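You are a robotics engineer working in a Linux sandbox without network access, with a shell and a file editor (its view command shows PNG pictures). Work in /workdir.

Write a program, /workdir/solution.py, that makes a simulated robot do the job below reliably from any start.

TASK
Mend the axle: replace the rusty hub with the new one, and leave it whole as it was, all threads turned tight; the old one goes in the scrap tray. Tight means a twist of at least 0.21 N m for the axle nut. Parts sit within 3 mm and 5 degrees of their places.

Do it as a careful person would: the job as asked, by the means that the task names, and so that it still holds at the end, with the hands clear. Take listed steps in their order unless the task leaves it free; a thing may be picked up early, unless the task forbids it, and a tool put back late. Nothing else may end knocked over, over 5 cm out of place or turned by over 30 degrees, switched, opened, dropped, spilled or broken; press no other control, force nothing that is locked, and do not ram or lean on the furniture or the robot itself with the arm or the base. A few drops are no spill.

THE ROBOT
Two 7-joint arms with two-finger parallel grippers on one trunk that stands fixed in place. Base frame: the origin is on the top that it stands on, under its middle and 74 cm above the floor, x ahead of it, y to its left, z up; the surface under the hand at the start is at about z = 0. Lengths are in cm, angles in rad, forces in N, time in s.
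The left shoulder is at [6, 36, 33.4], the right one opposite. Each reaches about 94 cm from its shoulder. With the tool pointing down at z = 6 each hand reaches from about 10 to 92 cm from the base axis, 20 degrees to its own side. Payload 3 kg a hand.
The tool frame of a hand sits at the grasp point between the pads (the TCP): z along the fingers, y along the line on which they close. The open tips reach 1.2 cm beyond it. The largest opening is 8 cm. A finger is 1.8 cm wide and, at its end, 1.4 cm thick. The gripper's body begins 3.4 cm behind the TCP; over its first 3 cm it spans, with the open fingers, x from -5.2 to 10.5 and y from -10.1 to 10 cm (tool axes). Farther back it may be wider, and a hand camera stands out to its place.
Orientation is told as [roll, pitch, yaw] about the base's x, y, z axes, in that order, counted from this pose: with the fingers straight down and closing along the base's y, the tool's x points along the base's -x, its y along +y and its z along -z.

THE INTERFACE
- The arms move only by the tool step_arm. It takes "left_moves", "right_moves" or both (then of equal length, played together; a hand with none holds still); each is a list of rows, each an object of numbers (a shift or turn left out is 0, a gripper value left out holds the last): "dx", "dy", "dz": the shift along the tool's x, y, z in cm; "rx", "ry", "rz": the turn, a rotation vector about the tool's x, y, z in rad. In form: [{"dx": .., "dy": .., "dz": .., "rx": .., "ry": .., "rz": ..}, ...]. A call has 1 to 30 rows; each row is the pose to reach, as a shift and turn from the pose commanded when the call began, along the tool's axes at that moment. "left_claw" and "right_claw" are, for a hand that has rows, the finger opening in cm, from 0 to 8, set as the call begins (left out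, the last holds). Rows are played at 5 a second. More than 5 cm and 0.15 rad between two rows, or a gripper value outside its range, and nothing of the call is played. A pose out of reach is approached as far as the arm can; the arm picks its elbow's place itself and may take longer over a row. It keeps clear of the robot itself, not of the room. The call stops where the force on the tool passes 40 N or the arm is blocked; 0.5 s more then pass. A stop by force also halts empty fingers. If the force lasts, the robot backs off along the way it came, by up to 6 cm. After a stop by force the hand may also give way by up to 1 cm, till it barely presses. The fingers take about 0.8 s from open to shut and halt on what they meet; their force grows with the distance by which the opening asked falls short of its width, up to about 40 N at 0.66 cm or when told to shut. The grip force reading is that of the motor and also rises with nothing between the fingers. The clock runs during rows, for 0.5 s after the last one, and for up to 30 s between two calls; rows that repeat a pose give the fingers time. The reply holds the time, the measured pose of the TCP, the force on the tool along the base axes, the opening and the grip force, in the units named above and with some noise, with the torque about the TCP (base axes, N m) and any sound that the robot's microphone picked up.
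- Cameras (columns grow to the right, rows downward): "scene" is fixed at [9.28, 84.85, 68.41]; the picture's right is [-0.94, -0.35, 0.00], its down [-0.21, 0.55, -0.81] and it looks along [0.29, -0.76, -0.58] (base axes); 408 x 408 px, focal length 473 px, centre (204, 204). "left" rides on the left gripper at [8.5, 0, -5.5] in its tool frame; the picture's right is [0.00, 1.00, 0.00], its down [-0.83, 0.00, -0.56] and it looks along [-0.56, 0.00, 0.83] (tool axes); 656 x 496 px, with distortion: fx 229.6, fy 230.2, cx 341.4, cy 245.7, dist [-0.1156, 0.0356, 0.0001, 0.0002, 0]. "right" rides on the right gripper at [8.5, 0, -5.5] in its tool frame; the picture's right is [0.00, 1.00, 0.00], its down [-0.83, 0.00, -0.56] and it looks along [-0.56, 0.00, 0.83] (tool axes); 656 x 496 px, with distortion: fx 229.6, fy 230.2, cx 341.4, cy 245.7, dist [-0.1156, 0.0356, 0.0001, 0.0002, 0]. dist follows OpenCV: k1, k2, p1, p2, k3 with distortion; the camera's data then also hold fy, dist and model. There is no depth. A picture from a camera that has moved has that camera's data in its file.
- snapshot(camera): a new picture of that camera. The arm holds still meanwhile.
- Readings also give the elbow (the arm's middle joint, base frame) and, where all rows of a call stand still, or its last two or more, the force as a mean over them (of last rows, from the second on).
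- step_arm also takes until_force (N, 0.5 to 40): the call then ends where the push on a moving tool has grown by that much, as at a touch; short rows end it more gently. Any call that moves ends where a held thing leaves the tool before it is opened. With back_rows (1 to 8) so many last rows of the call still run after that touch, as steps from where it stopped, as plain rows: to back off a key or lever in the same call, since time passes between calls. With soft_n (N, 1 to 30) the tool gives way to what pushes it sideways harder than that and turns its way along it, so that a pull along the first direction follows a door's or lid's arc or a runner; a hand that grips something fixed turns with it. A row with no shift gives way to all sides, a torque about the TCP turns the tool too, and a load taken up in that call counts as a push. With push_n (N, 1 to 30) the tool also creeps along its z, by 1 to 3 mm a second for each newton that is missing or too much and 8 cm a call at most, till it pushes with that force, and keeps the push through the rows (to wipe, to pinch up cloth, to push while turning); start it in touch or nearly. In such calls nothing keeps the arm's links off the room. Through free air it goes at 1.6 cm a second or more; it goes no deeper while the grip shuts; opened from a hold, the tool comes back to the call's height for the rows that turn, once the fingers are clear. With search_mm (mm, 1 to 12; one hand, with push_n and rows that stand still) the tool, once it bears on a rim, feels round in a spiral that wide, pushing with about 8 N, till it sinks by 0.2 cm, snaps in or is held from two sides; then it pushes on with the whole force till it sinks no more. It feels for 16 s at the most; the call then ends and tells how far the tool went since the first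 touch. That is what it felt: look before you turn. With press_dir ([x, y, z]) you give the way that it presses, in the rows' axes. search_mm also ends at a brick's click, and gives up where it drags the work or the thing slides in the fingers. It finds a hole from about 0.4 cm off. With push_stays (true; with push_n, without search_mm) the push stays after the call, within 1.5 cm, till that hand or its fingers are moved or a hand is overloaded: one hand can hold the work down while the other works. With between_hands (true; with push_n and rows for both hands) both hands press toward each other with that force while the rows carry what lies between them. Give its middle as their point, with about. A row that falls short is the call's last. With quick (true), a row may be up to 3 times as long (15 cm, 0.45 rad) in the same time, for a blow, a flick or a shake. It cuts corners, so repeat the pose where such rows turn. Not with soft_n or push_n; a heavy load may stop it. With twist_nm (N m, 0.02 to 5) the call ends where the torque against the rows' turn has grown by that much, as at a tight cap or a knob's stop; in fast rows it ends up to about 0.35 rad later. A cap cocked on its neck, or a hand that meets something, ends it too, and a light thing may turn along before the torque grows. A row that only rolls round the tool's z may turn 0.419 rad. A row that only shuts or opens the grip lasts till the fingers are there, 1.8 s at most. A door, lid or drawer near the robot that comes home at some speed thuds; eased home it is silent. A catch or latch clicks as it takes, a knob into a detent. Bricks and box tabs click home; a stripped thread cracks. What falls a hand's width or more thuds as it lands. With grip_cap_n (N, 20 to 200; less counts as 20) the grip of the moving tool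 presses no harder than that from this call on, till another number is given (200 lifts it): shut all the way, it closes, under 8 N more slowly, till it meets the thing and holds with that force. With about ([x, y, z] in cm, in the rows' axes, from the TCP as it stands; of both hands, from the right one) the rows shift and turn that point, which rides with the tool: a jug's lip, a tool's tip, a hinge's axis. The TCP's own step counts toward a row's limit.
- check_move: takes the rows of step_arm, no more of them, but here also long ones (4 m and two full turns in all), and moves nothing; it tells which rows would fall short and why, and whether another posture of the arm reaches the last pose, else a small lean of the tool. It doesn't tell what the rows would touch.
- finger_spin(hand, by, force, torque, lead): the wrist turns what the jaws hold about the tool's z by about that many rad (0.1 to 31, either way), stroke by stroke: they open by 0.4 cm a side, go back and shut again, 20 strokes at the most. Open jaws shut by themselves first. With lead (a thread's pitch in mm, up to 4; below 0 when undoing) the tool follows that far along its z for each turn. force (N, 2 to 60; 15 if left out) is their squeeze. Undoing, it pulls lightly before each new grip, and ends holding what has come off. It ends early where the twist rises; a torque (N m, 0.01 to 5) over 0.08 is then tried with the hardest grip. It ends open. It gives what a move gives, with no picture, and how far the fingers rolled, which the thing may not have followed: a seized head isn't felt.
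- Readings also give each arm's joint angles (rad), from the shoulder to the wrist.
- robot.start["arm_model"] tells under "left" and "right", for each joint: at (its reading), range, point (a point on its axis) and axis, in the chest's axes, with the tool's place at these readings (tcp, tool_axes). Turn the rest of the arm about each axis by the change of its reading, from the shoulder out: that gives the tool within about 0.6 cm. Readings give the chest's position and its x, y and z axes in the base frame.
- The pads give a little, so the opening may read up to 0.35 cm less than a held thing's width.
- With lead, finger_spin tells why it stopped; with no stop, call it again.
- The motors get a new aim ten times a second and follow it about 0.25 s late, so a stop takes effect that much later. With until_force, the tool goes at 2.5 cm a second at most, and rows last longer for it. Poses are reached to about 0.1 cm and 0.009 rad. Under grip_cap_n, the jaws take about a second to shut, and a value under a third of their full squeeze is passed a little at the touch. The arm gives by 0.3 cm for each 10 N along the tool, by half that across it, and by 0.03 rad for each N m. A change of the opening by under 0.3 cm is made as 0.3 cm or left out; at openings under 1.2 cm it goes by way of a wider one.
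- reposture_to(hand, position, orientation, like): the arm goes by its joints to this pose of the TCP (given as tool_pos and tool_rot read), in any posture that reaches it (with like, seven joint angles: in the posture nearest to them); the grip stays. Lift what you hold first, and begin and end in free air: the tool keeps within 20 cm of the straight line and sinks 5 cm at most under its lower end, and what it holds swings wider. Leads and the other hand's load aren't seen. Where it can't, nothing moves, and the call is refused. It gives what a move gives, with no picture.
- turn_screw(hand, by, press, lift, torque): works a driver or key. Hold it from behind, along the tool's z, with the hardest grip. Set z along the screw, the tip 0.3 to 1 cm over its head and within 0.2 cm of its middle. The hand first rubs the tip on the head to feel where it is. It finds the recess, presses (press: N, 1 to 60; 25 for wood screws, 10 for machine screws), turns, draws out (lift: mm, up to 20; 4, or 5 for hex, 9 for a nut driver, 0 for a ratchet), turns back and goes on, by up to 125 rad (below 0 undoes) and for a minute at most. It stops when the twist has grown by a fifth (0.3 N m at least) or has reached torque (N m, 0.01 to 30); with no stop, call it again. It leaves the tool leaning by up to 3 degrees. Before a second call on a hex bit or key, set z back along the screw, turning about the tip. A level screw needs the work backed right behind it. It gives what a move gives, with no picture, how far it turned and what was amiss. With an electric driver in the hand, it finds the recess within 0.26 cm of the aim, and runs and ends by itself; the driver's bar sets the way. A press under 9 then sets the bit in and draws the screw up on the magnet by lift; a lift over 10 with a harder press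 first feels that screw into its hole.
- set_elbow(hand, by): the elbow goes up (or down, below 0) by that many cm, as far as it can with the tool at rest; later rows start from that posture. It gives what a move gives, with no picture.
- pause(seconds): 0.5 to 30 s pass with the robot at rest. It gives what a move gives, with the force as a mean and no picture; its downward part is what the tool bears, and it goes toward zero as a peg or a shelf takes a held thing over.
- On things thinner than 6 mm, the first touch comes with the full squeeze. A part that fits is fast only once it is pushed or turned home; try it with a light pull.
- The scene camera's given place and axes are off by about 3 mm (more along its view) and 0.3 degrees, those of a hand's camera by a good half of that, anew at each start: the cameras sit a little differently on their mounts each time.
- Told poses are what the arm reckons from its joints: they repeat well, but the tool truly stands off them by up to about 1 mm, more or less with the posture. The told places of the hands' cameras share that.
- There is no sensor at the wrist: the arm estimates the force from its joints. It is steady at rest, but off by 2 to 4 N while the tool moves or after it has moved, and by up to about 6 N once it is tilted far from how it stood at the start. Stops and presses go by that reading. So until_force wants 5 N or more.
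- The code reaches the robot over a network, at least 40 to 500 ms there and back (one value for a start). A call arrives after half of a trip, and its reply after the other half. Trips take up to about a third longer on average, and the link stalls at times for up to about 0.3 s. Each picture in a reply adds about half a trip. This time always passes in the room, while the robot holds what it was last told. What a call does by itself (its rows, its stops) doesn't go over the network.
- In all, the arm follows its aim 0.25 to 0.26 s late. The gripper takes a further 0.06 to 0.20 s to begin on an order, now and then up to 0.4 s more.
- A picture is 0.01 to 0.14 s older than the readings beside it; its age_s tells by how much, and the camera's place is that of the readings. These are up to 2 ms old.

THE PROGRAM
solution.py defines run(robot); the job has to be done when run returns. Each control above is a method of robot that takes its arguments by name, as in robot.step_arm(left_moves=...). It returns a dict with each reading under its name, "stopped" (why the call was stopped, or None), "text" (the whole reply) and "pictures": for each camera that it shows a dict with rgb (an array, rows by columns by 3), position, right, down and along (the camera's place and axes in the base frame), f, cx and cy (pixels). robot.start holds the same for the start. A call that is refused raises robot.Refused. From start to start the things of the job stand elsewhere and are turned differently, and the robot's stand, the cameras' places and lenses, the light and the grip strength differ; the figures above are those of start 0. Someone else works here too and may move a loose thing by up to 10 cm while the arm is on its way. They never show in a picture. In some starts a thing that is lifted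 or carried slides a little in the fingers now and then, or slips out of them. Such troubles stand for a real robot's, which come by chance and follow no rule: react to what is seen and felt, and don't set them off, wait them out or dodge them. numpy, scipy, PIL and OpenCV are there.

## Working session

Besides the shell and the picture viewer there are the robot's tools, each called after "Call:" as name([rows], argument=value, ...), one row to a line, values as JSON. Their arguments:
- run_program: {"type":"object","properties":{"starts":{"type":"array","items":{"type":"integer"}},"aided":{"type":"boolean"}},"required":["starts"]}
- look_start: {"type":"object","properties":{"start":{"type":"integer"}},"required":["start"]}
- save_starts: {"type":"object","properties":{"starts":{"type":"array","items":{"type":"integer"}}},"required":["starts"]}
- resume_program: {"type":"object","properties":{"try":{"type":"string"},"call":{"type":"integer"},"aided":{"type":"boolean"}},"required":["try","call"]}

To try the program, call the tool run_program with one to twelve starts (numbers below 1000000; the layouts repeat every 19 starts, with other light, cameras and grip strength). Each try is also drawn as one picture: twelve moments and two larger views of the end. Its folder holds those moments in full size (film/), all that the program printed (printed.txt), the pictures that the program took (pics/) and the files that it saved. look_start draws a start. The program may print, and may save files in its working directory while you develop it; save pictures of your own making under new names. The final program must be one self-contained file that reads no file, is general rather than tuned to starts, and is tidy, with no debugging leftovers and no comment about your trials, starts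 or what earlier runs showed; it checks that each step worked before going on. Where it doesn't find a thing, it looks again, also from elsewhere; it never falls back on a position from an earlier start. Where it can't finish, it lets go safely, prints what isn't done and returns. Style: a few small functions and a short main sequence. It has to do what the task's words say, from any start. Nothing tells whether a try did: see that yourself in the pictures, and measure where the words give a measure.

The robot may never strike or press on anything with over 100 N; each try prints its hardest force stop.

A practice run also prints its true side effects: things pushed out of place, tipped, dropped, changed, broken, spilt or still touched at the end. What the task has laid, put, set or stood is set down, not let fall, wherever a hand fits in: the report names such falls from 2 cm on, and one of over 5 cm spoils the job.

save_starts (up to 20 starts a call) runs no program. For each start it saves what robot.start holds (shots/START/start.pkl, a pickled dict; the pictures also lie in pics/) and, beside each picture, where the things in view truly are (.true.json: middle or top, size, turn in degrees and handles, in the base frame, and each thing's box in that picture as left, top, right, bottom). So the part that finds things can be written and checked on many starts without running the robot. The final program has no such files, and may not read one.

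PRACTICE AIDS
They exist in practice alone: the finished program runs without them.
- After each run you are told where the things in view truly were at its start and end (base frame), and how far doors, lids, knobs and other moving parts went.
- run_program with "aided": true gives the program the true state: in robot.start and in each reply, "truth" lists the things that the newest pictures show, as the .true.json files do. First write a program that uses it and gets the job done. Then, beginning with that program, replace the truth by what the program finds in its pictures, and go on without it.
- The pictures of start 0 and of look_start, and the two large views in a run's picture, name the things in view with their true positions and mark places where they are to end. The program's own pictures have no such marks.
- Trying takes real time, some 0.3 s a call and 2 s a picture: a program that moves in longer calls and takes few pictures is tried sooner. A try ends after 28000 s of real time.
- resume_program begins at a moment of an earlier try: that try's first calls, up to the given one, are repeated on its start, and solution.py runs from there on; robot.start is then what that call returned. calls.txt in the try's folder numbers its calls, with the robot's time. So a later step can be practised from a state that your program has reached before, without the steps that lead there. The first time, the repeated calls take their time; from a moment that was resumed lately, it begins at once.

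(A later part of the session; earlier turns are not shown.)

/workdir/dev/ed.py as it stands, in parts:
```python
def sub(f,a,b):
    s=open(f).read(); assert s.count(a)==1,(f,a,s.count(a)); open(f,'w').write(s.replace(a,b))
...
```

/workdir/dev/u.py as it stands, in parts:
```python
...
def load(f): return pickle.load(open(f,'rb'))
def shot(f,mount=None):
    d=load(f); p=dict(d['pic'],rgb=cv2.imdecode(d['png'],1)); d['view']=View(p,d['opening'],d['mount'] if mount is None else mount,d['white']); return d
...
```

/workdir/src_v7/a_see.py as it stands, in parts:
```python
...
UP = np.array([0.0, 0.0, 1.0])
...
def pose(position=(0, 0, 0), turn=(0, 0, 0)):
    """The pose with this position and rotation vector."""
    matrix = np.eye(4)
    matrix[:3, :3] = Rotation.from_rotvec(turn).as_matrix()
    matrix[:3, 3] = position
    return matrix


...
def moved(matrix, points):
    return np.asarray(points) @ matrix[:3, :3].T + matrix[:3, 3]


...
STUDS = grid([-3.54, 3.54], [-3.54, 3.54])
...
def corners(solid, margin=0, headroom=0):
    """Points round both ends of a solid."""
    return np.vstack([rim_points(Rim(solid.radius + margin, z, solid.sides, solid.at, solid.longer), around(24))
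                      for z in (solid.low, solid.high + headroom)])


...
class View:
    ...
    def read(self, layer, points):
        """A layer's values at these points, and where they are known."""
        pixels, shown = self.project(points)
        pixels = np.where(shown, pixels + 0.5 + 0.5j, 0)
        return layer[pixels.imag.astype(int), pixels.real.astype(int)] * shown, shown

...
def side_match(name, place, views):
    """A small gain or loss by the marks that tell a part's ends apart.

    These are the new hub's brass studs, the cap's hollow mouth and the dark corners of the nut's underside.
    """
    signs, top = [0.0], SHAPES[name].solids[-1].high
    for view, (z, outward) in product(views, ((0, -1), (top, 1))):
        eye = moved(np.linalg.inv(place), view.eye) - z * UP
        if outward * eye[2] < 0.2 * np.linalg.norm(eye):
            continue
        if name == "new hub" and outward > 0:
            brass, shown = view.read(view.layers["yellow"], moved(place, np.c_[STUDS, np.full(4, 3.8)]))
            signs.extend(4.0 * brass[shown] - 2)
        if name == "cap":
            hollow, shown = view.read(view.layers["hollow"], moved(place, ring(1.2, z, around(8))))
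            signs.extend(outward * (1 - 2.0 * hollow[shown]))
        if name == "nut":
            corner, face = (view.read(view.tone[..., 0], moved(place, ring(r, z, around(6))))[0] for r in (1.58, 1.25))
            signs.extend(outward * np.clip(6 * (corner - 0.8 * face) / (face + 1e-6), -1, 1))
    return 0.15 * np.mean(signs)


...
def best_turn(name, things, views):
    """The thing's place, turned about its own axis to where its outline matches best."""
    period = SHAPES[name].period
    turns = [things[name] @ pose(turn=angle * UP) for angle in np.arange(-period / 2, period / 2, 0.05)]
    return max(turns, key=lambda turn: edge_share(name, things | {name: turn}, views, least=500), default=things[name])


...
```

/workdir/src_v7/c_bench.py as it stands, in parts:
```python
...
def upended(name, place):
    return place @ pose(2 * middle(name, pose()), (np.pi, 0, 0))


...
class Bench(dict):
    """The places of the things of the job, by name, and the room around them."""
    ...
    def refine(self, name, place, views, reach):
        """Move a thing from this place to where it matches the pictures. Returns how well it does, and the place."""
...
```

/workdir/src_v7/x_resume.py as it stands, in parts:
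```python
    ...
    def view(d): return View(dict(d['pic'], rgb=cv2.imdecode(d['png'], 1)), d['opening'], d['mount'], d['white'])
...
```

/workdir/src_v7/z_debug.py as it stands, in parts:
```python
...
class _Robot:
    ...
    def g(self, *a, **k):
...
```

```bash
cd /workdir && cat src/x_resume.py src/z_debug.py src/y_drops.py; cat /tmp/from.py; cat lg.sh sm.sh ev.sh; cat dev/ed.py; cat dev/groups.py; cat dev/bench.py
```

```text
# ======== practice: go on from a moment of an earlier try (not part of the final program)
import glob as _glob
def _run(robot):
    run_, n, first = _FROM
    fs = [f for f in sorted(_glob.glob(f'/workdir/runs/{run_}/v*.pkl')) if int(f[-7:-4]) <= n]
    ds = [pickle.load(open(f, 'rb')) for f in fs]
    def view(d): return View(dict(d['pic'], rgb=cv2.imdecode(d['png'], 1)), d['opening'], d['mount'], d['white'])
    real = robot.start
    robot.start = dict(real, pictures={s: dict(rgb=np.ones((496, 656, 3))) for s in ('left', 'right')})
    job = Job(robot); _S['job'] = job
    for h in job.hands:
        mine = [d for d in ds if d['side'] == h.side]
        h.white = (mine or ds)[-1]['white']
        if mine: h.mount[:] = mine[-1]['mount']
    d = ds[-1]; job.hand = job.hands[d['side'] == 'right']; job.bench.update(d['things']); job.studs = d['studs']
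    job.bench.room = Room([view(x) for x in ds[:5]], ds[5]['things']); job.loose = {'nut', 'cap'}
    steps = [(job.take_off, "cap"), (job.take_off, "nut"), (job.take_off, "spacer"), (job.scrap, "rusty hub"),
             (job.put_on, "new hub"), (job.put_on, "spacer"), (job.put_on, "nut"), (job.put_on, "cap")][first]
    try:
        if _UNTANGLE: job.hand.untangle()
        job.find(steps[0][1])
        for s in steps: job.keep_at(*s)
        print("done")
    except (GiveUp, Setback, robot.Refused) as e: print("STOPPED", e)
    job.withdraw()
_UNTANGLE = False


# ======== debug wrapper (not part of the final program)
import pickle, time as _time
np.set_printoptions(precision=2, suppress=True, linewidth=220)
_NM = {'dust cap': 'cap', 'axle nut': 'nut', 'thrust spacer': 'spacer', 'rusty hub': 'rusty hub', 'new hub': 'new hub', 'scrap tray': 'tray'}
_LOG, _DEPTH, _S, _STACK = open("log.txt", "w", buffering=1), [0], dict(t=0, n=0, truth={}, job=None, shots=[]), []
def _log(*a): print(f"{_S['n']:3d} {_S['t']:6.1f}" + "  " * _DEPTH[0], *a, file=_LOG)
class _Counting:
    def __init__(s, r): s._r, s.start = r, r.start
    def __getattr__(s, k):
        def call(**a): _S['n'] += 1; return getattr(s._r, k)(**a)
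        return call
class _Robot:
    def __init__(s, r): s._r, s.start, s.Refused = _Counting(r), r.start, r.Refused
    def __getattr__(s, k):
        def call(**a):
            hook = globals().get("_HOOK")
            r = hook(s._r, k, a) if hook else getattr(s._r, k)(**a)
            _S['t'] = r.get('time', _S['t']); j = _S['job']; sd = j.hand.side
            for t in r.get('truth') or []:
                if t['name'] in _NM and k == 'snapshot': _S['truth'][_NM[t['name']]] = t
            if k == 'snapshot':
                p = dict(r['pictures'][a['camera']]); h = j.hand
                pickle.dump(dict(pic={q: v for q, v in p.items() if q != 'rgb'}, png=cv2.imencode('.png', p['rgb'])[1], truth=r.get('truth'), things=dict(j.bench), mount=h.mount.copy(), white=h.white / h.white[1], opening=h.opening, tool=h.pose, held=j.held, grip=j.grip, stack=list(_STACK), who=_S.get('who'), side=sd, studs=j.studs, group=_S.get('group')), open(f"v{_S['n']:03d}.pkl", "wb"))
                _log("snapshot")
            elif k == 'check_move':
                if "every row is in reach" not in r['text']: _log("check: NO", r['text'].split("\n")[-1][:130])
            else:
                ex = [l[:60] for l in r['text'].split("\n") if l.startswith(("heard", "fingers rolled")) or ("out of reach" in l and k != 'set_elbow')]
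                o = {q: (len(v) if q.endswith('moves') else v) for q, v in a.items() if q not in ("press_dir", "hand", "force", "lead", "position", "orientation", "like")}
                _log(k[:4] + ('R' if sd == 'right' else ''), *[f"{q[-5:]}={v:.3g}" for q, v in o.items()], np.array(r[sd + '_tool_pos']), np.array(r[sd + '_tool_rot']), 'F', np.array(r[sd + '_wrist_force']).round(), 'op', r[sd + '_opening'], *(['q', np.array(r[sd + '_joint angles']).round(1)] if k != 'step_arm' or len(a.get(sd + '_moves', [])) > 12 else []), *ex, (r['stopped'] or '').split('hand): ')[-1][:60])
            return r
        return call
def _vs(name):
    j, t = _S['job'], _S['truth'].get(name)
    if name not in j.bench: return f"(true {t.get('centre')} tilt {t.get('tilt')})" if t else ''
    p = j.bench[name]; m = middle(name, p)
    o = f"at {m} yaw {np.degrees(heading(p[:3, 0])):.0f} tilt {np.degrees(tilt_of(p)):.0f}"
    if t: o += f" ERR {m - (t.get('centre') or t['top'])} true tilt {t.get('tilt')} yaw {t['yaw']}"
    return o
def _wrap(cls, name):
    f = getattr(cls, name)
    def g(self, *a, **k):
        if cls is Job: _S['job'] = self
        j = _S['job']; who = a[0] if a and isinstance(a[0], str) else j.held
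        if name == 'look_round': _S['group'] = (_S['n'], a[0])
        if who and name in ('find', 'take', 'check'): _S['who'] = who
        if name not in ('measure', 'measure_grip', 'measure_axle', 'look_round', 'refine', 'travel', 'lift', 'guesses', 'recognise', 'release', 'carry'): _log(">", name, who or '', _vs(who) if name in ('take',) else '')
        _DEPTH[0] += 1; _STACK.append(name); before = j.bench.get('axle'); g0 = j.grip
        try: r = f(self, *a, **k)
        except (Setback, GiveUp) as e:
            if not hasattr(e, 'told'): _log("SETBACK", e); e.told = 1
            raise
        finally: _DEPTH[0] -= 1; _STACK.pop()
        if name == 'refine': _S['match'] = r[0]
        if name == 'refine' and 'measure' not in _STACK: _S.setdefault('refs', []).append(f"{r[0]:.2f}/{np.degrees(tilt_of(r[1])):.0f}")
        if name in ('recognise', 'survey'): _log("refines", *a[1:2], *_S.pop('refs', []), *([f"=> {r[0]:.2f}", middle(who, r[1]) if r[0] else '', len(a[2])] if name == 'recognise' else []))
        if name == 'measure': _log("measure", who, r, f"m={_S['match']:.2f}", _vs(who))
        if name == 'measure_grip': _log("grip", who, r, f"e={edge_share(who, j.bench, [a[0]]):.2f}", 'change', difference(g0, j.grip), _vs(who))
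        if name in ('measure_axle', 'calibrate'): _log("axle", j.bench['axle'][:3, 3], difference(before, j.bench['axle'])[:3], j.hand.mount if name == 'calibrate' else '')
        if name in ('take_off', 'scrap', 'put_on', 'find'): _log("<", name, who, r, _vs(who), f"cpu {_time.process_time():.0f}")
        return r
    g.__name__ = name; setattr(cls, name, g)
for _n in "survey calibrate measure measure_axle measure_grip refine recognise look_round travel lift check find take carry release set_down slide_on press_home recover take_off scrap put_on turn_over".split():
    for _c in (Job, Bench):
        if hasattr(_c, _n): _wrap(_c, _n)
_run = run
def run(robot):
    try: _run(_Robot(robot))
    finally: _log("END cpu", _time.process_time())


# ======== practice drops (not part of the final program)
_DROP_P = 0.3
def _HOOK(robot, name, args):
    j = _S['job']
    if 'rng' not in _S: _S['rng'] = np.random.default_rng(int(robot.start['pictures']['left']['rgb'].sum()) % 100000)
    rng = _S['rng']
    if name == 'step_arm' and j and j.held and _STACK and _STACK[-1] in ('travel', 'lift') and _S.get('drops', 0) < 7 and rng.random() < _DROP_P * (0.4 if _STACK[-1] == 'lift' else 1):
        _S['drops'] = _S.get('drops', 0) + 1; sd = j.hand.side; mv, cl = sd + '_moves', sd + '_claw'
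        rows = args[mv]; k = int(rng.integers(1, max(2, len(rows) - 1)))
        P = [pose([r[q] for q in ROW_KEYS[:3]], [r[q] for q in ROW_KEYS[3:]]) for r in rows]
        r = robot.step_arm(**{mv: rows[:k]})
        rest = [dict(zip(ROW_KEYS, map(float, difference(np.eye(4), np.linalg.inv(P[k - 1]) @ p)))) for p in P[k:k + 2]] or [{}]
        _log("PRACTICE DROP", j.held, "at", np.array(r[sd + '_tool_pos']))
        robot.step_arm(**{mv: rest, cl: min(8, r[sd + '_opening'] + 0.9)})
        r = dict(robot.step_arm(**{mv: [{}], cl: 0})); r['stopped'] = 'practice: it left the tool'
        return r
    return getattr(robot, name)(**args)
_FROM = ('040_start144', 312, slice(4, 5))
#!/bin/sh
# lg.sh run [grep -v pattern]: condensed log
grep -v "snapshot\|> release\|> carry\|_claw=[1-9]" /workdir/runs/$1/log.txt | sed 's/  */ /g; s/\[ /[/g; s/ \]/]/g; s/the force on the tool changed.*/TOUCH/; s/left hand would fall short: //; s/step moves/m/' | cut -c1-${2:-170}
#!/bin/sh
# sm.sh run [width]: events only
grep "SETBACK\|PRACTICE\|refines\|< \|False\|check: NO\|repo \|heard: \(thud\|crack\|clat\)\|out of reach\|END" /workdir/runs/$1/log.txt | grep -v "< take_off .* True\|< put_on .* True\|< scrap .* True\|slipped" | sed 's/  */ /g; s/\[ /[/g; s/ \]/]/g; s/ cpu [0-9]*$//; s/true tilt/T/; s/ yaw [-0-9.]*//g; s/^ *\([0-9]*\) [0-9.]* /\1 /; s/\(refines \[[^]]*\]\).* =>/\1 =>/; s/hand would fall short.*(row [0-9]*://; s/PRACTICE //' | awk '/check: NO/{n++; if(n>1) next} !/check: NO/{n=0} NR>1{print}' | cut -c1-${2:-120}
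#!/bin/sh
# ev.sh run: grasps, set-downs and finds
grep "SETBACK\|PRACTICE\|< find\|False\|_claw=0 \|grip \|repo " /workdir/runs/$1/log.txt | grep -v "< take_off\|< put_on" | sed 's/  */ /g; s/\[ /[/g; s/ \]/]/g; s/ cpu [0-9]*$//; s/true tilt/T/; s/ yaw [-0-9.]*//g; s/^ *\([0-9]*\) [0-9.]* /\1 /; s/step\(R*\) moves=1 _claw=0/GRASP\1/; s/ F \[.*\] op/ op/; s/ change \[[^]]*\]//; s/ None at//' | cut -c1-${2:-110}
def sub(f,a,b):
    s=open(f).read(); assert s.count(a)==1,(f,a,s.count(a)); open(f,'w').write(s.replace(a,b))
def between_(f,a,b,new):
    s=open(f).read(); i=s.index(a); k=s.index(b,i); open(f,'w').write(s[:i]+new+s[k:])
B='/workdir/src/b_move.py'; C='/workdir/src/c_bench.py'; D='/workdir/src/d_job.py'; A='/workdir/src/a_see.py'; Z='/workdir/src/z_debug.py'
exec(open('/workdir/dev/u.py').read())
import collections
G=[]
for run in sorted(glob.glob('/workdir/runs/03[2-9]_*')+glob.glob('/workdir/runs/04*')):
    gs=collections.defaultdict(list)
    for f in sorted(glob.glob(run+'/v*.pkl')):
        d=load(f)
        if 'look_round' in d['stack'] and d.get('group') and d.get('who'):
            gs[d['group'][0]].append((int(f[-7:-4]),d['who'],d['group'][1],truth(d,d['who']),d['things']))
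    for k,g in gs.items():
        name=g[0][1]; t=next((x[3] for x in g if x[3]),None)
        if len(g)<2 or name in g[0][4] or name=='tray': continue
        near=g[0][2]-middle(name,pose()); dist=np.hypot(*(near[:2]-t['centre'][:2])) if t else 99
        G.append(dict(run=run.split('/')[-1],ns=[x[0] for x in g],name=name,near=near,t=t,dist=dist))
pickle.dump(G,open('/workdir/dev/groups.pkl','wb'))
c=collections.Counter((g['name'],'true' if g['dist']<3.5 else 'false' if g['dist']>8 else 'mid',g['t'] and g['dist']<3.5 and 30*round(g['t']['tilt']/30)) for g in G)
for k in sorted(c,key=str): print(k,c[k])
import os; os.environ['OMP_NUM_THREADS']=os.environ['OPENBLAS_NUM_THREADS']='1'
exec(open('/workdir/dev/u.py').read())
cv2.setNumThreads(1)
from multiprocessing import Pool
G=[g for g in load('/workdir/dev/groups.pkl') if g['name'].replace(' ','') in sys.argv[1].split(',')]
sel=eval('lambda g,tilt,dist:'+(sys.argv[2] if len(sys.argv)>2 else 'True'))
G=[g for g in G if sel(g,g['t']['tilt'] if g['t'] else -1,g['dist'])]
import collections; cnt=collections.Counter(); K=int(os.environ.get('K',2)); G2=[]
for g in sorted(G,key=lambda g:g['dist']):
    key=(g['run'],g['name'],tuple(np.round(g['t']['centre'])) if g['dist']<5 else 0); cnt[key]+=1
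    if cnt[key]<=K: G2.append(g)
G=G2
def one(g):
    j,d=fakejob(g['run'],g['ns'][0]); views=[shot(f"/workdir/runs/{g['run']}/v{n:03d}.pkl")['view'] for n in g['ns']]
    if os.environ.get('TRAY'):
        for n in g['ns']:
            t=truth(load(f"/workdir/runs/{g['run']}/v{n:03d}.pkl"),'tray')
            if t: j.bench['tray']=pose((*t['centre'][:2],0),np.radians(t['yaw'])*UP)
    t0=time.time(); m,p=j.bench.recognise(g['name'],g['near'],views); t=g['t']; e=99; dt=0
    if p is not None and t:
        e=np.linalg.norm(middle(g['name'],p)-t['centre']); dt=np.degrees(tilt_of(p))-t['tilt']
        if g['name']=='spacer': dt=min(abs(dt),abs(180-np.degrees(tilt_of(p))-t['tilt']))
    return m,e,dt,time.time()-t0,p
with Pool(os.cpu_count()) as P: R=P.map(one,G,chunksize=2)
pickle.dump((G,R),open('/workdir/dev/last.pkl','wb'))
import collections; C=collections.defaultdict(list)
for g,(m,e,dt,tt,p) in zip(G,R):
    kind='false' if e>2.5 and g['dist']>5 else 'true %d'%(45*round(g['t']['tilt']/45)); bad=kind!='false' and (e>0.45 or abs(dt)>8)
    C[g['name'],kind].append((round(m,2),f"{m:.2f}"+(f"!{g['run'][1:3]}.{g['run'][9:]}.{g['ns'][0]}(e{e:.1f},t{dt:.0f})" if bad else '')))
for k in sorted(C):
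    v=[x[1] for x in sorted(C[k])]
    if k[1]=='false': print(k,len(v),*v[-12:])
    else: print(k,len(v),*[x for i,x in enumerate(v) if i<8 or '!' in x or i==len(v)//2 or i==len(v)-1])
print('time',np.mean([r[3] for r in R]).round(1),np.max([r[3] for r in R]).round(1))
```

```bash
cd /workdir && ls; ls runs | tail -30
```

```text
__pycache__
dev
ev.sh
lg.sh
mk.sh
pics
runs
shots
sm.sh
solution.py
src
src_v1
src_v2
src_v3
src_v4
src_v5
src_v6
src_v7
start0
v
038_start22
038_start24
038_start26
038_start28
039_start114
039_start115
039_start116
039_start117
039_start118
039_start119
039_start120
039_start121
039_start122
039_start123
039_start124
039_start125
040_start133
040_start134
040_start135
040_start136
040_start137
040_start138
040_start139
040_start140
040_start141
040_start142
040_start143
040_start144
041_start144
042_start144
```

```bash
cd /workdir && cat dev/u.py; python3 dev/groups.py | grep hub; ./sm.sh 040_start141 | head -60
```

```text
import sys,pickle,glob,time,types
exec(''.join(open(f'/workdir/src/{n}.py').read() for n in ('a_see','b_move','c_bench','d_job')))
np.set_printoptions(precision=2,suppress=True,linewidth=200)
def load(f): return pickle.load(open(f,'rb'))
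def shot(f,mount=None):
    d=load(f); p=dict(d['pic'],rgb=cv2.imdecode(d['png'],1)); d['view']=View(p,d['opening'],d['mount'] if mount is None else mount,d['white']); return d
_rooms={}
def fakejob(run,n):
    fs=sorted(glob.glob(f'/workdir/runs/{run}/v*.pkl')); d=shot(f'/workdir/runs/{run}/v{n:03d}.pkl')
    st=load('/workdir/shots/0/start.pkl'); j=Job(types.SimpleNamespace(start=st)); j.bench.update(d['things']); j.held,j.grip=d['held'],d['grip']
    h=j.hand=j.hands[d.get('side')=='right']; h.aimed=h.pose=d['tool']; h.opening=d['opening']; h.joints=np.r_[np.zeros(6),h.twist_at(h.pose)]; h.mount=d['mount']
    if run not in _rooms: _rooms[run]=Room([shot(f)['view'] for f in fs[:5]],shot(fs[5])['things'])
    j.bench.room=_rooms[run]; return j,d
NM = {'dust cap': 'cap', 'axle nut': 'nut', 'thrust spacer': 'spacer', 'rusty hub': 'rusty hub', 'new hub': 'new hub', 'scrap tray': 'tray'}
def truth(d,name): return next((t for t in d['truth'] or [] if NM.get(t['name'])==name and 'centre' in t),None)
def draw(view,things,names,box=None,sc=3,gain=.75,out=640):
    im=view.picture['rgb'][...,::-1]; pts=[np.zeros(0,complex)]
    for n in names:
        px,sh=view.project(moved(things[n],outline(n,things,view.eye,.25))[:,0]); pts.append(px[sh])
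    px=np.concatenate(pts)
    if box is None:
        c=px.mean() if len(px) else 340+240j; h=int(320/sc); box=(int(c.real)-h,int(c.imag)-h,2*h)
    x0,y0,w=box; sc=out/w; M=np.float32([[sc,0,-(x0-.5)*sc-.5],[0,sc,-(y0-.5)*sc-.5]])
    im=cv2.warpAffine((255*(im/255.)**gain).astype(np.uint8),M,(out,out),flags=cv2.INTER_CUBIC)
    for p in px: cv2.circle(im,(int((M[0]@[p.real,p.imag,1])*16),int((M[1]@[p.real,p.imag,1])*16)),12,(0,255,0),-1,cv2.LINE_AA,4)
    return im
def sheet(ims,cols,f='/workdir/v/m.png',sc=1):
    ims=list(ims)
    while len(ims)%cols: ims.append(np.zeros_like(ims[0]))
    im=np.vstack([np.hstack(ims[i:i+cols]) for i in range(0,len(ims),cols)]); cv2.imwrite(f,cv2.resize(im,None,fx=sc,fy=sc,interpolation=cv2.INTER_AREA))
def label(im,t): cv2.putText(im,t,(4,14),0,.5,(0,255,255),1); return im
('new hub', 'false', None) 7
('new hub', 'false', np.False_) 1
('new hub', 'true', 0) 34
('new hub', 'true', 150) 4
('new hub', 'true', 180) 14
('new hub', 'true', 30) 5
('rusty hub', 'false', np.False_) 4
('rusty hub', 'mid', np.False_) 23
('rusty hub', 'true', 0) 30
('rusty hub', 'true', 180) 24
85 DROP spacer at [45.63 6.49 11.67]
103 refines [47.5 5. 0.] => 0.80 [47.55 4.98 0.46] 3
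103 < find spacer None at [47.55 4.98 0.46] tilt 0 ERR [-0.05 0.08 -0.04] T 0
119 DROP rusty hub at [32.33 -15.59 6.33]
136 refines [32. -15.5 0.] => 0.72 [32.08 -15.36 3.03] 3
136 < find rusty hub None at [32.08 -15.36 3.03] tilt 0 ERR [0.08 0.04 0.03] T 0
150 DROP new hub at [27.18 15.83 18.64]
170 refines [3.5 20. 0.] => 1.09 [3.35 20.1 2.64] 3
170 < find new hub None at [3.35 20.1 2.64] tilt 0 ERR [-14.15 -0.5 0.04] T 0
171 check: NO left  the arm would meet the robot's body; short by 3.6 cm and 0.314 rad; no clear po
211 DROP new hub at [34.99 14.11 21.84]
218 repo [59.94 23.99 43.04] [0. -0. 0.] F [-2. 0. -0.] op 1.6 q [0.1 -0. 0.1 1.9 0. 1.3 0.2] 
231 refines [35.06 14.1 6.25] => 0.75 [34.98 14.09 8.76] 3
231 < find new hub None at [34.98 14.09 8.76] tilt 180 ERR [-0.02 0.09 -0.04] T 180
247 grip new hub False e=0.09 change [0. 0. 0. 0. 0. 0.] at [39.39 52.09 7.42] tilt 106 ERR [-0.11 0.39 1.42] T 143
253 < put_on new hub False at [39.45 51.57 6.23] tilt 90 ERR [-0.05 -0.23 3.63] T 180
257 measure new hub False m=0.12 at [39.45 51.57 6.23] tilt 90 ERR [-0.05 -0.23 3.63] T 180
257 SETBACK it is no longer there
259 measure new hub False m=0.13 at [39.45 51.57 6.23] tilt 90 ERR [-0.05 -0.23 3.63] T 180
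271 refines [39.5 52. 0.] => 1.01 [39.48 51.87 2.49] 3
271 < find new hub None at [39.48 51.87 2.49] tilt 180 ERR [-0.02 0.07 -0.11] T 180
285 DROP new hub at [40.07 49.73 8.97]
292 repo [60.02 24.02 42.95] [0. 0. 0.] F [-2. 0. 2.] op 1.6 q [-0.1 -0. 0.3 1.8 0. 1.3 0.2] 
305 refines [41. 55.5 0.] => 0.99 [40.75 55.67 2.49] 3
305 < find new hub None at [40.75 55.67 2.49] tilt 180 ERR [-0.05 0.07 -0.11] T 180
314 DROP new hub at [40.72 55.64 6.74]
321 repo [60.03 24. 42.99] [-0. 0. 0.] F [-3. 1. 2.] op 1.6 q [-0. -0. 0.2 1.8 0. 1.3 0.2] 
334 refines [41. 55.5 0.] => 0.97 [40.79 55.65 2.51] 3
334 < find new hub None at [40.79 55.65 2.51] tilt 180 ERR [-0.01 0.05 -0.09] T 180
335 check: NO left  joint 5, 6 at its end (1 is at the shoulder); short by 0.0 cm and 0.524 rad; another 
344 DROP new hub at [40.67 55.6 6.56]
351 repo [59.98 23.96 43.08] [0. -0. 0.] F [-2. 1. 1.] op 1.6 q [-0.1 -0. 0.4 1.9 0. 1.3 0.2] 
364 refines [41. 55.5 0.] => 1.00 [40.81 55.43 2.5] 3
364 < find new hub None at [40.81 55.43 2.5] tilt 180 ERR [0.01 -0.17 -0.1] T 180
365 check: NO left  joint 2, 7 at its end (1 is at the shoulder); short by 0.1 cm and 0.75 rad; another p
376 step moves=16 [40.09 49.66 29.61] [0. 0.9 -1.38] F [1. 0. 2.] op 3.16 q [-0.5 -0.4 0.4 2.7 -0.8 1.1 -1.] heard: thud
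381 repo [60.01 23.96 43.04] [-0. 0. -0.] F [-2. 0. 1.] op 4.72 q [-0.1 -0. 0.3 1.8 0. 1.3 0.2] 
395 refines [47. 43. 0.] => 0.99 [47.17 43.18 2.51] 3
395 < find new hub None at [47.17 43.18 2.51] tilt 180 ERR [-0.03 0.08 -0.09] T 180
413 grip new hub False e=0.05 change [0. 0. 0. 0. 0. 0.] at [39.52 51.97 7.36] tilt 105 ERR [-0.18 0.77 1.56] T 151
418 measure new hub False m=0.08 at [39.53 51.99 6.05] tilt 90 ERR [-0.17 0.19 3.45] T 180
420 check: NO left  joint 5, 6 at its end (1 is at the shoulder); short by 1.0 cm and 0.262 rad; another 
434 refines [39.5 52. 0.] => 0.99 [39.62 51.92 2.53] 3
434 < find new hub None at [39.62 51.92 2.53] tilt 180 ERR [-0.08 0.12 -0.07] T 180
434 < put_on new hub False at [39.62 51.92 2.53] tilt 180 ERR [-0.08 0.12 -0.07] T 180
447 grip new hub False e=0.12 change [0. 0. 0. 0. 0. 0.] at [39.58 51.98 7.44] tilt 106 ERR [0.08 -0.22 1.34] T 138
452 measure new hub False m=0.11 at [39.57 52.01 6.1] tilt 90 ERR [0.07 -0.19 -0.] T 138
466 refines [39.5 52.5 0.] => 1.01 [39.39 52.36 2.53] 3
466 < find new hub None at [39.39 52.36 2.53] tilt 180 ERR [-0.11 0.16 -3.57] T 138
466 < put_on new hub False at [39.39 52.36 2.53] tilt 180 ERR [-0.11 0.16 -3.57] T 138
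467 END cpu 266.761742336
```

```bash
cd /workdir && K=2 timeout 550 python3 dev/bench.py newhub
```

```text
(no output)
```

```bash
cd /workdir; ps aux --sort=-%cpu | head -8 | cut -c1-200; python3 - <<'E'
import pickle
G=pickle.load(open('/workdir/dev/groups.pkl','rb'))
print(len(G), sum(g['name']=='new hub' for g in G))
E
```

```text
USER       PID %CPU %MEM    VSZ   RSS TTY      STAT START   TIME COMMAND
root         1  0.4  0.3  67420 14452 ?        S<Ll Jan01   3:45 /process_api --firecracker-init --addr 0.0.0.0:2024 --max-ws-buffer-size 32768 --block-local-connections --log-vsock-port 5002 --contro
root     12877  0.2  0.0      0     0 ?        I    05:21   0:03 [kdamond.0]
root        15  0.0  0.0      0     0 ?        I    Jan01   0:06 [rcu_preempt]
root        43  0.0  0.0      0     0 ?        SN   Jan01   0:06 [khugepaged]
643        447  0.0  0.0   7672  1128 ?        Sl   Jan01   0:03 line_io_tools/binary_backend --uid 1000 --gid 1000 --startup-timeout 60 --env {"AWS_CA_BUNDLE": "/etc/ssl/certs/ca-certificates.crt", "
root     12890  0.0  0.0      0     0 ?        I    05:28   0:00 [kworker/1:0-virtio_vsock]
794 65
```

```bash
cd /workdir && free -m && cat > dev/sides.py <<'E'
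import os; os.environ['OMP_NUM_THREADS']=os.environ['OPENBLAS_NUM_THREADS']='1'
exec(open('/workdir/dev/u.py').read())
G=[g for g in load('/workdir/dev/groups.pkl') if g['name']=='new hub' and g['dist']<3.5 and (g['t']['tilt']<8 or g['t']['tilt']>172)]
seen=set(); out=[]
for g in G:
    key=(g['run'],tuple(np.round(g['t']['centre'])))
    if key in seen: continue
    seen.add(key)
    ds=[shot(f"/workdir/runs/{g['run']}/v{n:03d}.pkl") for n in g['ns']]; views=[d['view'] for d in ds]
    b=Bench(ds[0]['things']); name='new hub'; res=[]
    c=np.array(g['t']['centre'])
    for flip in (0,1):
        p=pose(c-2.6*UP); p=upended(name,p) if flip else p
        p=best_turn(name,b|{name:p},views)
        m,p=b.refine(name,p,views,0.25); res.append((m,side_match(name,p,views),p))
    out.append((g,res))
    print(g['run'],g['ns'][0],'T',g['t']['tilt'],' up %.2f %+.2f | down %.2f %+.2f'%(res[0][:2]+res[1][:2]),flush=True)
pickle.dump(out,open('/workdir/dev/sides.pkl','wb'))
E
time timeout 500 python3 dev/sides.py
```

```text
               total        used        free      shared  buff/cache   available
Mem:            3984         392        3297          13         556        3592
Swap:              0           0           0
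032_start57 69 T 0  up 0.78 +0.28 | down 0.40 +0.00
032_start57 99 T 0  up 0.79 +0.23 | down 0.40 +0.00
032_start59 42 T 0  up 0.76 +0.28 | down 0.40 +0.00
033_start82 131 T 0  up 0.80 +0.28 | down 0.43 +0.00
033_start94 136 T 0  up 0.60 +0.27 | down 0.43 +0.00
033_start94 207 T 0  up 0.74 +0.28 | down 0.52 +0.00
034_start79 144 T 0  up 0.51 +0.29 | down 0.35 +0.00
034_start80 128 T 0  up 0.62 +0.29 | down 0.48 +0.00
034_start81 130 T 0  up 0.75 +0.28 | down 0.45 +0.00
034_start95 127 T 0  up 0.78 +0.28 | down 0.44 +0.00
037_start17 183 T 0  up 0.73 +0.23 | down 0.59 +0.00
037_start24 160 T 0  up 0.75 +0.28 | down 0.38 +0.00
038_start12 336 T 0  up 0.76 +0.18 | down 0.42 +0.00
038_start12 397 T 0  up 0.77 +0.28 | down 0.38 +0.00
038_start12 447 T 0  up 0.73 +0.28 | down 0.52 +0.00
038_start13 264 T 0  up 0.73 +0.28 | down 0.43 +0.00
038_start13 299 T 0  up 0.71 +0.28 | down 0.52 +0.00
038_start15 239 T 0  up 0.76 +0.23 | down 0.53 +0.00
038_start16 304 T 0  up 0.75 +0.28 | down 0.57 +0.00
038_start16 337 T 0  up 0.77 +0.28 | down 0.43 +0.00
038_start17 251 T 0  up 0.74 +0.28 | down 0.58 +0.00
038_start22 291 T 0  up 0.72 +0.28 | down 0.35 +0.00
038_start24 165 T 0  up 0.78 +0.28 | down 0.36 +0.00
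038_start24 189 T 0  up 0.79 +0.28 | down 0.37 +0.00
040_start134 222 T 0  up 0.77 +0.28 | down 0.61 +0.00
040_start139 187 T 0  up 0.77 +0.28 | down 0.43 +0.00
040_start139 217 T 0  up 0.76 +0.28 | down 0.42 +0.00
040_start141 225 T 180  up 0.46 -0.14 | down 0.73 +0.00
040_start141 265 T 180  up 0.43 -0.09 | down 0.77 +0.00
040_start141 299 T 180  up 0.47 -0.09 | down 0.76 +0.00
040_start141 389 T 180  up 0.48 +0.28 | down 0.75 +0.00
040_start143 161 T 180  up 0.45 +0.00 | down 0.75 +0.00
040_start143 194 T 180  up 0.51 +0.28 | down 0.77 +0.00
040_start143 249 T 180  up 0.33 +0.09 | down 0.75 +0.00
040_start144 150 T 0  up 0.75 +0.28 | down 0.47 +0.00
040_start144 275 T 180  up 0.32 +0.14 | down 0.77 +0.00
040_start144 339 T 180  up 0.47 -0.09 | down 0.77 +0.00
040_start144 438 T 180  up 0.40 -0.28 | down 0.76 +0.00
041_start144 6 T 180  up 0.39 -0.09 | down 0.76 +0.00
041_start144 132 T 0  up 0.77 +0.28 | down 0.42 +0.00
042_start144 6 T 180  up 0.40 +0.09 | down 0.76 +0.00
042_start144 52 T 0  up 0.75 +0.23 | down 0.40 +0.00
real	2m16.562s
user	2m16.145s
sys	0m0.201s
```

```bash
cd /workdir && python3 - <<'E'
exec(open('dev/ed.py').read())
sub(A,'''        if name == "new hub" and outward > 0:
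            brass, shown = view.read(view.layers["yellow"], moved(place, np.c_[STUDS, np.full(4, 3.8)]))
''','''        if name == "new hub":
            brass, shown = view.read(view.layers["yellow"], moved(place, np.c_[STUDS, np.full(4, 2.7 + 1.1 * outward)]))
''')
sub(A,'''    These are the new hub's brass studs, the cap's hollow mouth and the dark corners of the nut's underside.
''','''    These are the new hub's brass studs or their heads, the cap's hollow mouth and the nut's dark lower corners.
''')
E
time timeout 500 python3 dev/sides.py
```

```text
032_start57 69 T 0  up 0.78 +0.28 | down 0.40 +0.23
032_start57 99 T 0  up 0.79 +0.23 | down 0.40 +0.23
032_start59 42 T 0  up 0.76 +0.28 | down 0.40 +0.18
033_start82 131 T 0  up 0.80 +0.28 | down 0.43 +0.23
033_start94 136 T 0  up 0.60 +0.27 | down 0.43 +0.23
033_start94 207 T 0  up 0.74 +0.28 | down 0.52 +0.18
034_start79 144 T 0  up 0.51 +0.29 | down 0.35 +0.18
034_start80 128 T 0  up 0.62 +0.29 | down 0.48 +0.22
034_start81 130 T 0  up 0.75 +0.28 | down 0.45 +0.23
034_start95 127 T 0  up 0.78 +0.28 | down 0.44 +0.28
037_start17 183 T 0  up 0.73 +0.23 | down 0.59 +0.28
037_start24 160 T 0  up 0.75 +0.28 | down 0.38 +0.28
038_start12 336 T 0  up 0.76 +0.18 | down 0.42 +0.23
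038_start12 397 T 0  up 0.77 +0.28 | down 0.38 +0.18
038_start12 447 T 0  up 0.73 +0.28 | down 0.52 +0.14
038_start13 264 T 0  up 0.73 +0.28 | down 0.43 +0.23
038_start13 299 T 0  up 0.71 +0.28 | down 0.52 -0.28
038_start15 239 T 0  up 0.76 +0.23 | down 0.53 +0.28
038_start16 304 T 0  up 0.75 +0.28 | down 0.57 +0.23
038_start16 337 T 0  up 0.77 +0.28 | down 0.43 +0.23
038_start17 251 T 0  up 0.74 +0.28 | down 0.58 +0.28
038_start22 291 T 0  up 0.72 +0.28 | down 0.35 +0.28
038_start24 165 T 0  up 0.78 +0.28 | down 0.36 +0.28
038_start24 189 T 0  up 0.79 +0.28 | down 0.37 +0.23
040_start134 222 T 0  up 0.77 +0.28 | down 0.61 +0.28
040_start139 187 T 0  up 0.77 +0.28 | down 0.43 +0.23
040_start139 217 T 0  up 0.76 +0.28 | down 0.42 +0.28
040_start141 225 T 180  up 0.46 -0.14 | down 0.73 +0.18
040_start141 265 T 180  up 0.43 -0.09 | down 0.77 +0.18
040_start141 299 T 180  up 0.47 -0.09 | down 0.76 +0.18
040_start141 389 T 180  up 0.48 +0.28 | down 0.75 +0.28
040_start143 161 T 180  up 0.45 +0.00 | down 0.75 +0.28
040_start143 194 T 180  up 0.51 +0.28 | down 0.77 +0.28
040_start143 249 T 180  up 0.33 +0.09 | down 0.75 +0.28
040_start144 150 T 0  up 0.75 +0.28 | down 0.47 +0.23
040_start144 275 T 180  up 0.32 +0.14 | down 0.77 +0.18
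040_start144 339 T 180  up 0.47 -0.09 | down 0.77 +0.23
040_start144 438 T 180  up 0.40 -0.28 | down 0.76 +0.23
041_start144 6 T 180  up 0.39 -0.09 | down 0.76 +0.23
041_start144 132 T 0  up 0.77 +0.28 | down 0.42 +0.23
042_start144 6 T 180  up 0.40 +0.09 | down 0.76 +0.23
042_start144 52 T 0  up 0.75 +0.23 | down 0.40 +0.09
real	2m15.387s
user	2m15.103s
sys	0m0.184s
```

```bash
cd /workdir && python3 - <<'E'
exec(open('dev/ed.py').read())
sub(A,'signs.extend(4.0 * brass[shown] - 2)','signs.extend((3.5 + 0.5 * outward) * (brass[shown] - 0.5))')
E
echo "_FROM = ('040_start141', 305, slice(4, 5))" > /tmp/from.py; ./mk.sh src/z_debug.py src/x_resume.py /tmp/from.py; sed -n 300,308p runs/040_start141/calls.txt | cut -c1-150
```

```text
1483 solution.py
300 757.0 s check_move
301 759.4 s step_arm
302 759.5 s snapshot
303 759.7 s check_move
304 763.7 s step_arm
305 763.8 s snapshot
306 778.1 s check_move
307 780.1 s step_arm
308 780.2 s snapshot
```

Call:
resume_program(try="040_start141", call=305, aided=true)

```text
start 141: the program ran to its end; ended at 981 s after 95 calls; force stops 0; side effects: none; picture: runs/043_start141/film.png
truly, at the start (base frame, cm): new hub middle [17.5, 20.6, 2.6], turned 36.0 degrees; dust cap middle [35.0, 14.0, 13.7], turned -90.0 degrees; rusty hub middle [35.0, 14.0, 8.8], turned -90.0 degrees; scrap tray top [32.5, -15.8, 0.4], turned -91.0 degrees; rust loosener can middle [68.0, -29.0, 11.0], turned -110.0 degrees; wheel hub leaflet middle [61.5, 40.9, 13.3], turned -83.0 degrees; brake cleaner can middle [69.0, -38.0, 9.8], turned -78.0 degrees
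truly, at the end (base frame, cm): new hub middle [35.0, 14.0, 8.8], turned -179.0 degrees; thrust spacer middle [47.6, 4.9, 0.5], turned -87.0 degrees; axle nut middle [53.6, -7.6, 0.7], turned -64.0 degrees; dust cap middle [51.6, 5.8, 2.2], turned -101.0 degrees; rusty hub middle [32.0, -15.4, 3.0], turned -146.0 degrees; scrap tray top [32.6, -15.8, 0.4], turned -91.0 degrees; scrap tray middle [32.6, -15.8, 1.8], turned -91.0 degrees; wheel hub leaflet middle [61.5, 40.9, 13.3], turned -83.0 degrees
done
```

```bash
cd /workdir && ./ev.sh 043_start141; echo "_FROM = ('040_start143', 167, slice(4, 5))" > /tmp/from.py; ./mk.sh src/z_debug.py src/x_resume.py /tmp/from.py; sed -n 165,169p runs/040_start143/calls.txt | cut -c1-150
```

```text
13 < find new hub [40.75 55.67 2.46] tilt 180 ERR [-0.05 0.07 -0.14] T 180
36 GRASP [40.72 55.7 5.16] [0. 0.65 1.95] op 6.0 
41 grip new hub True e=0.72 at [37.95 -2.55 40.02] tilt 90 ERR [0.05 0.05 0.02] T 90
47 GRASPR [37.97 -4.68 40.03] [1.57 0.01 0.65] op 5.2 
54 grip new hub True e=0.85 at [51.12 -19.55 4.26] tilt 1 ERR [0.12 0.05 0.06] T 0
72 < find new hub [51.06 -19.48 2.7] tilt 0 ERR [0.06 0.12 0.1] T 0
83 GRASP [51.05 -19.5 4.89] [0. 0.65 -2.16] op 5.2 
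88 grip new hub True e=0.77 at [35.13 14.06 19.18] tilt 0 ERR [0.03 0.06 0.08] T 0
1483 solution.py
165 472.1 s check_move
166 474.6 s step_arm
167 474.9 s snapshot
168 489.4 s check_move
169 494.9 s step_arm
```

Call:
resume_program(try="040_start143", call=167, aided=true)

```text
start 143: the program ran to its end; ended at 666 s after 80 calls; force stops 0; side effects: none; picture: runs/044_start143/film.png
truly, at the start (base frame, cm): new hub middle [15.7, 11.3, 2.6], turned 114.0 degrees; dust cap middle [35.0, 4.0, 13.7], turned -90.0 degrees; rusty hub middle [35.0, 4.0, 8.8], turned -90.0 degrees; scrap tray top [27.1, -25.7, 0.4], turned -72.0 degrees; rust loosener can middle [68.0, -39.0, 11.0], turned -110.0 degrees; brake cleaner can middle [69.0, -48.0, 9.8], turned -78.0 degrees; wheel hub leaflet middle [53.1, 39.7, 13.3], turned -76.0 degrees; oil bottle middle [68.0, -69.0, 11.2], turned -82.0 degrees
truly, at the end (base frame, cm): new hub middle [35.0, 4.0, 8.8], turned -92.0 degrees; thrust spacer middle [54.0, -13.3, 0.5], turned -101.0 degrees; axle nut middle [46.1, -12.1, 0.7], turned -102.0 degrees; dust cap middle [53.9, 0.5, 2.2], turned -79.0 degrees; rusty hub middle [27.0, -25.7, 3.0], turned -12.0 degrees; scrap tray top [27.1, -25.7, 0.4], turned -72.0 degrees; scrap tray middle [27.1, -25.7, 1.8], turned -72.0 degrees; wheel hub leaflet middle [53.1, 40.2, 13.3], turned -76.0 degrees
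done
```

```bash
cd /workdir && python3 - <<'E'
import pickle,glob
for run in ('040_start143','044_start143'):
    last=None
    for f in sorted(glob.glob(f'runs/{run}/v*.pkl')):
        d=pickle.load(open(f,'rb'))
        t=next((t for t in d['truth'] or [] if 'leaflet' in t['name']),None)
        if t and t.get('centre')!=last: print(f,t.get('centre'),t.get('yaw'),d['stack'][-3:]); last=t.get('centre')
E
./ev.sh 044_start143; ./sm.sh 040_start143 | head -20
```

```text
runs/040_start143/v004.pkl [53.1, 39.7, 13.3] -76.0 ['survey']
runs/040_start143/v094.pkl [53.1, 40.2, 13.3] -76.0 ['scrap', 'calibrate']
runs/044_start143/v042.pkl [53.1, 40.2, 13.3] -76.0 ['put_on', 'turn_over', 'set_down']
12 < find new hub [13.55 2.81 2.45] tilt 180 ERR [0.05 0.01 -0.15] T 180
25 GRASP [13.55 2.76 5.11] [-0. 0.65 -0.42] op 5.99 
29 grip new hub True e=0.71 at [37.95 -2.74 39.95] tilt 90 ERR [0.05 -0.14 -0.05] T 90
35 GRASPR [38. -4.72 39.95] [1.57 0. 0.65] op 5.19 
42 grip new hub True e=0.76 at [30.05 22.41 4.04] tilt 0 ERR [-0.05 -0.09 0.04] T 0
59 < find new hub [30.02 22.58 2.59] tilt 0 ERR [-0.08 -0.02 -0.01] T 0
69 GRASP [30.12 22.62 4.76] [-0. 0.65 -1.76] op 5.19 
73 grip new hub True e=0.72 at [35.15 3.88 19.13] tilt 0 ERR [0.05 -0.02 0.03] T 0
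129 < scrap rusty hub False at [27.03 -25.69 3.04] tilt 0 ERR [0.03 0.01 0.04] T 0
149 DROP new hub at [32.74 4.22 22.16]
167 refines [13.5 3. 0.] => 0.99 [13.53 2.82 2.49] 3
167 < find new hub None at [13.53 2.82 2.49] tilt 180 ERR [0.03 0.02 -0.11] T 180
186 measure new hub False m=-0.00 at [37.43 23.5 6.05] tilt 90 ERR [-0.57 -7.6 3.45] T 180
201 refines [38. 31. 0.] => 1.03 [38.03 31.19 2.53] 3
201 < find new hub None at [38.03 31.19 2.53] tilt 180 ERR [0.03 0.09 -0.07] T 180
201 < put_on new hub False at [38.03 31.19 2.53] tilt 180 ERR [0.03 0.09 -0.07] T 180
211 check: NO left  the arm would meet the robot's body; short by 1.2 cm and 3.473 rad; another posture o
213 step moves=24 [38.11 29.47 25.78] [-0. 0.68 -2.6] F [-0. 2. -10.] op 5.85 q [1. -1. -0.7 3. -1.4 1.1 -1.3] left hand
214 step moves=24 [38.07 29.49 25.8] [0. 0.69 -2.59] F [0. 2. -10.] op 5.85 q [1. -1. -0.7 3. -1.4 1.1 -1.3] left hand o
214 SETBACK the arm did not get there
220 grip new hub False e=0.18 change [0. 0. 0. 0. 0. 0.] at [17.02 -0.04 7.41] tilt 105 ERR [-0.08 0.06 0.91] T 129
230 repo [59.99 23.99 42.99] [0. -0. -0.] F [-0. 0. 4.] op 7.39 q [0.3 -0. -0.1 1.9 -0. 1.3 0.2] 
236 measure new hub False m=0.05 at [18.24 0.02 6.08] tilt 90 ERR [3.34 -1.58 3.48] T 180
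236 SETBACK it is no longer there
238 measure new hub False m=0.05 at [18.24 0.02 6.08] tilt 90 ERR [3.34 -1.58 3.48] T 180
255 refines [15. 1.5 0.] => 0.99 [14.89 1.68 2.49] 3
255 < find new hub None at [14.89 1.68 2.49] tilt 180 ERR [-0.01 0.08 -0.11] T 180
267 DROP new hub at [29.36 10.81 16.]
```

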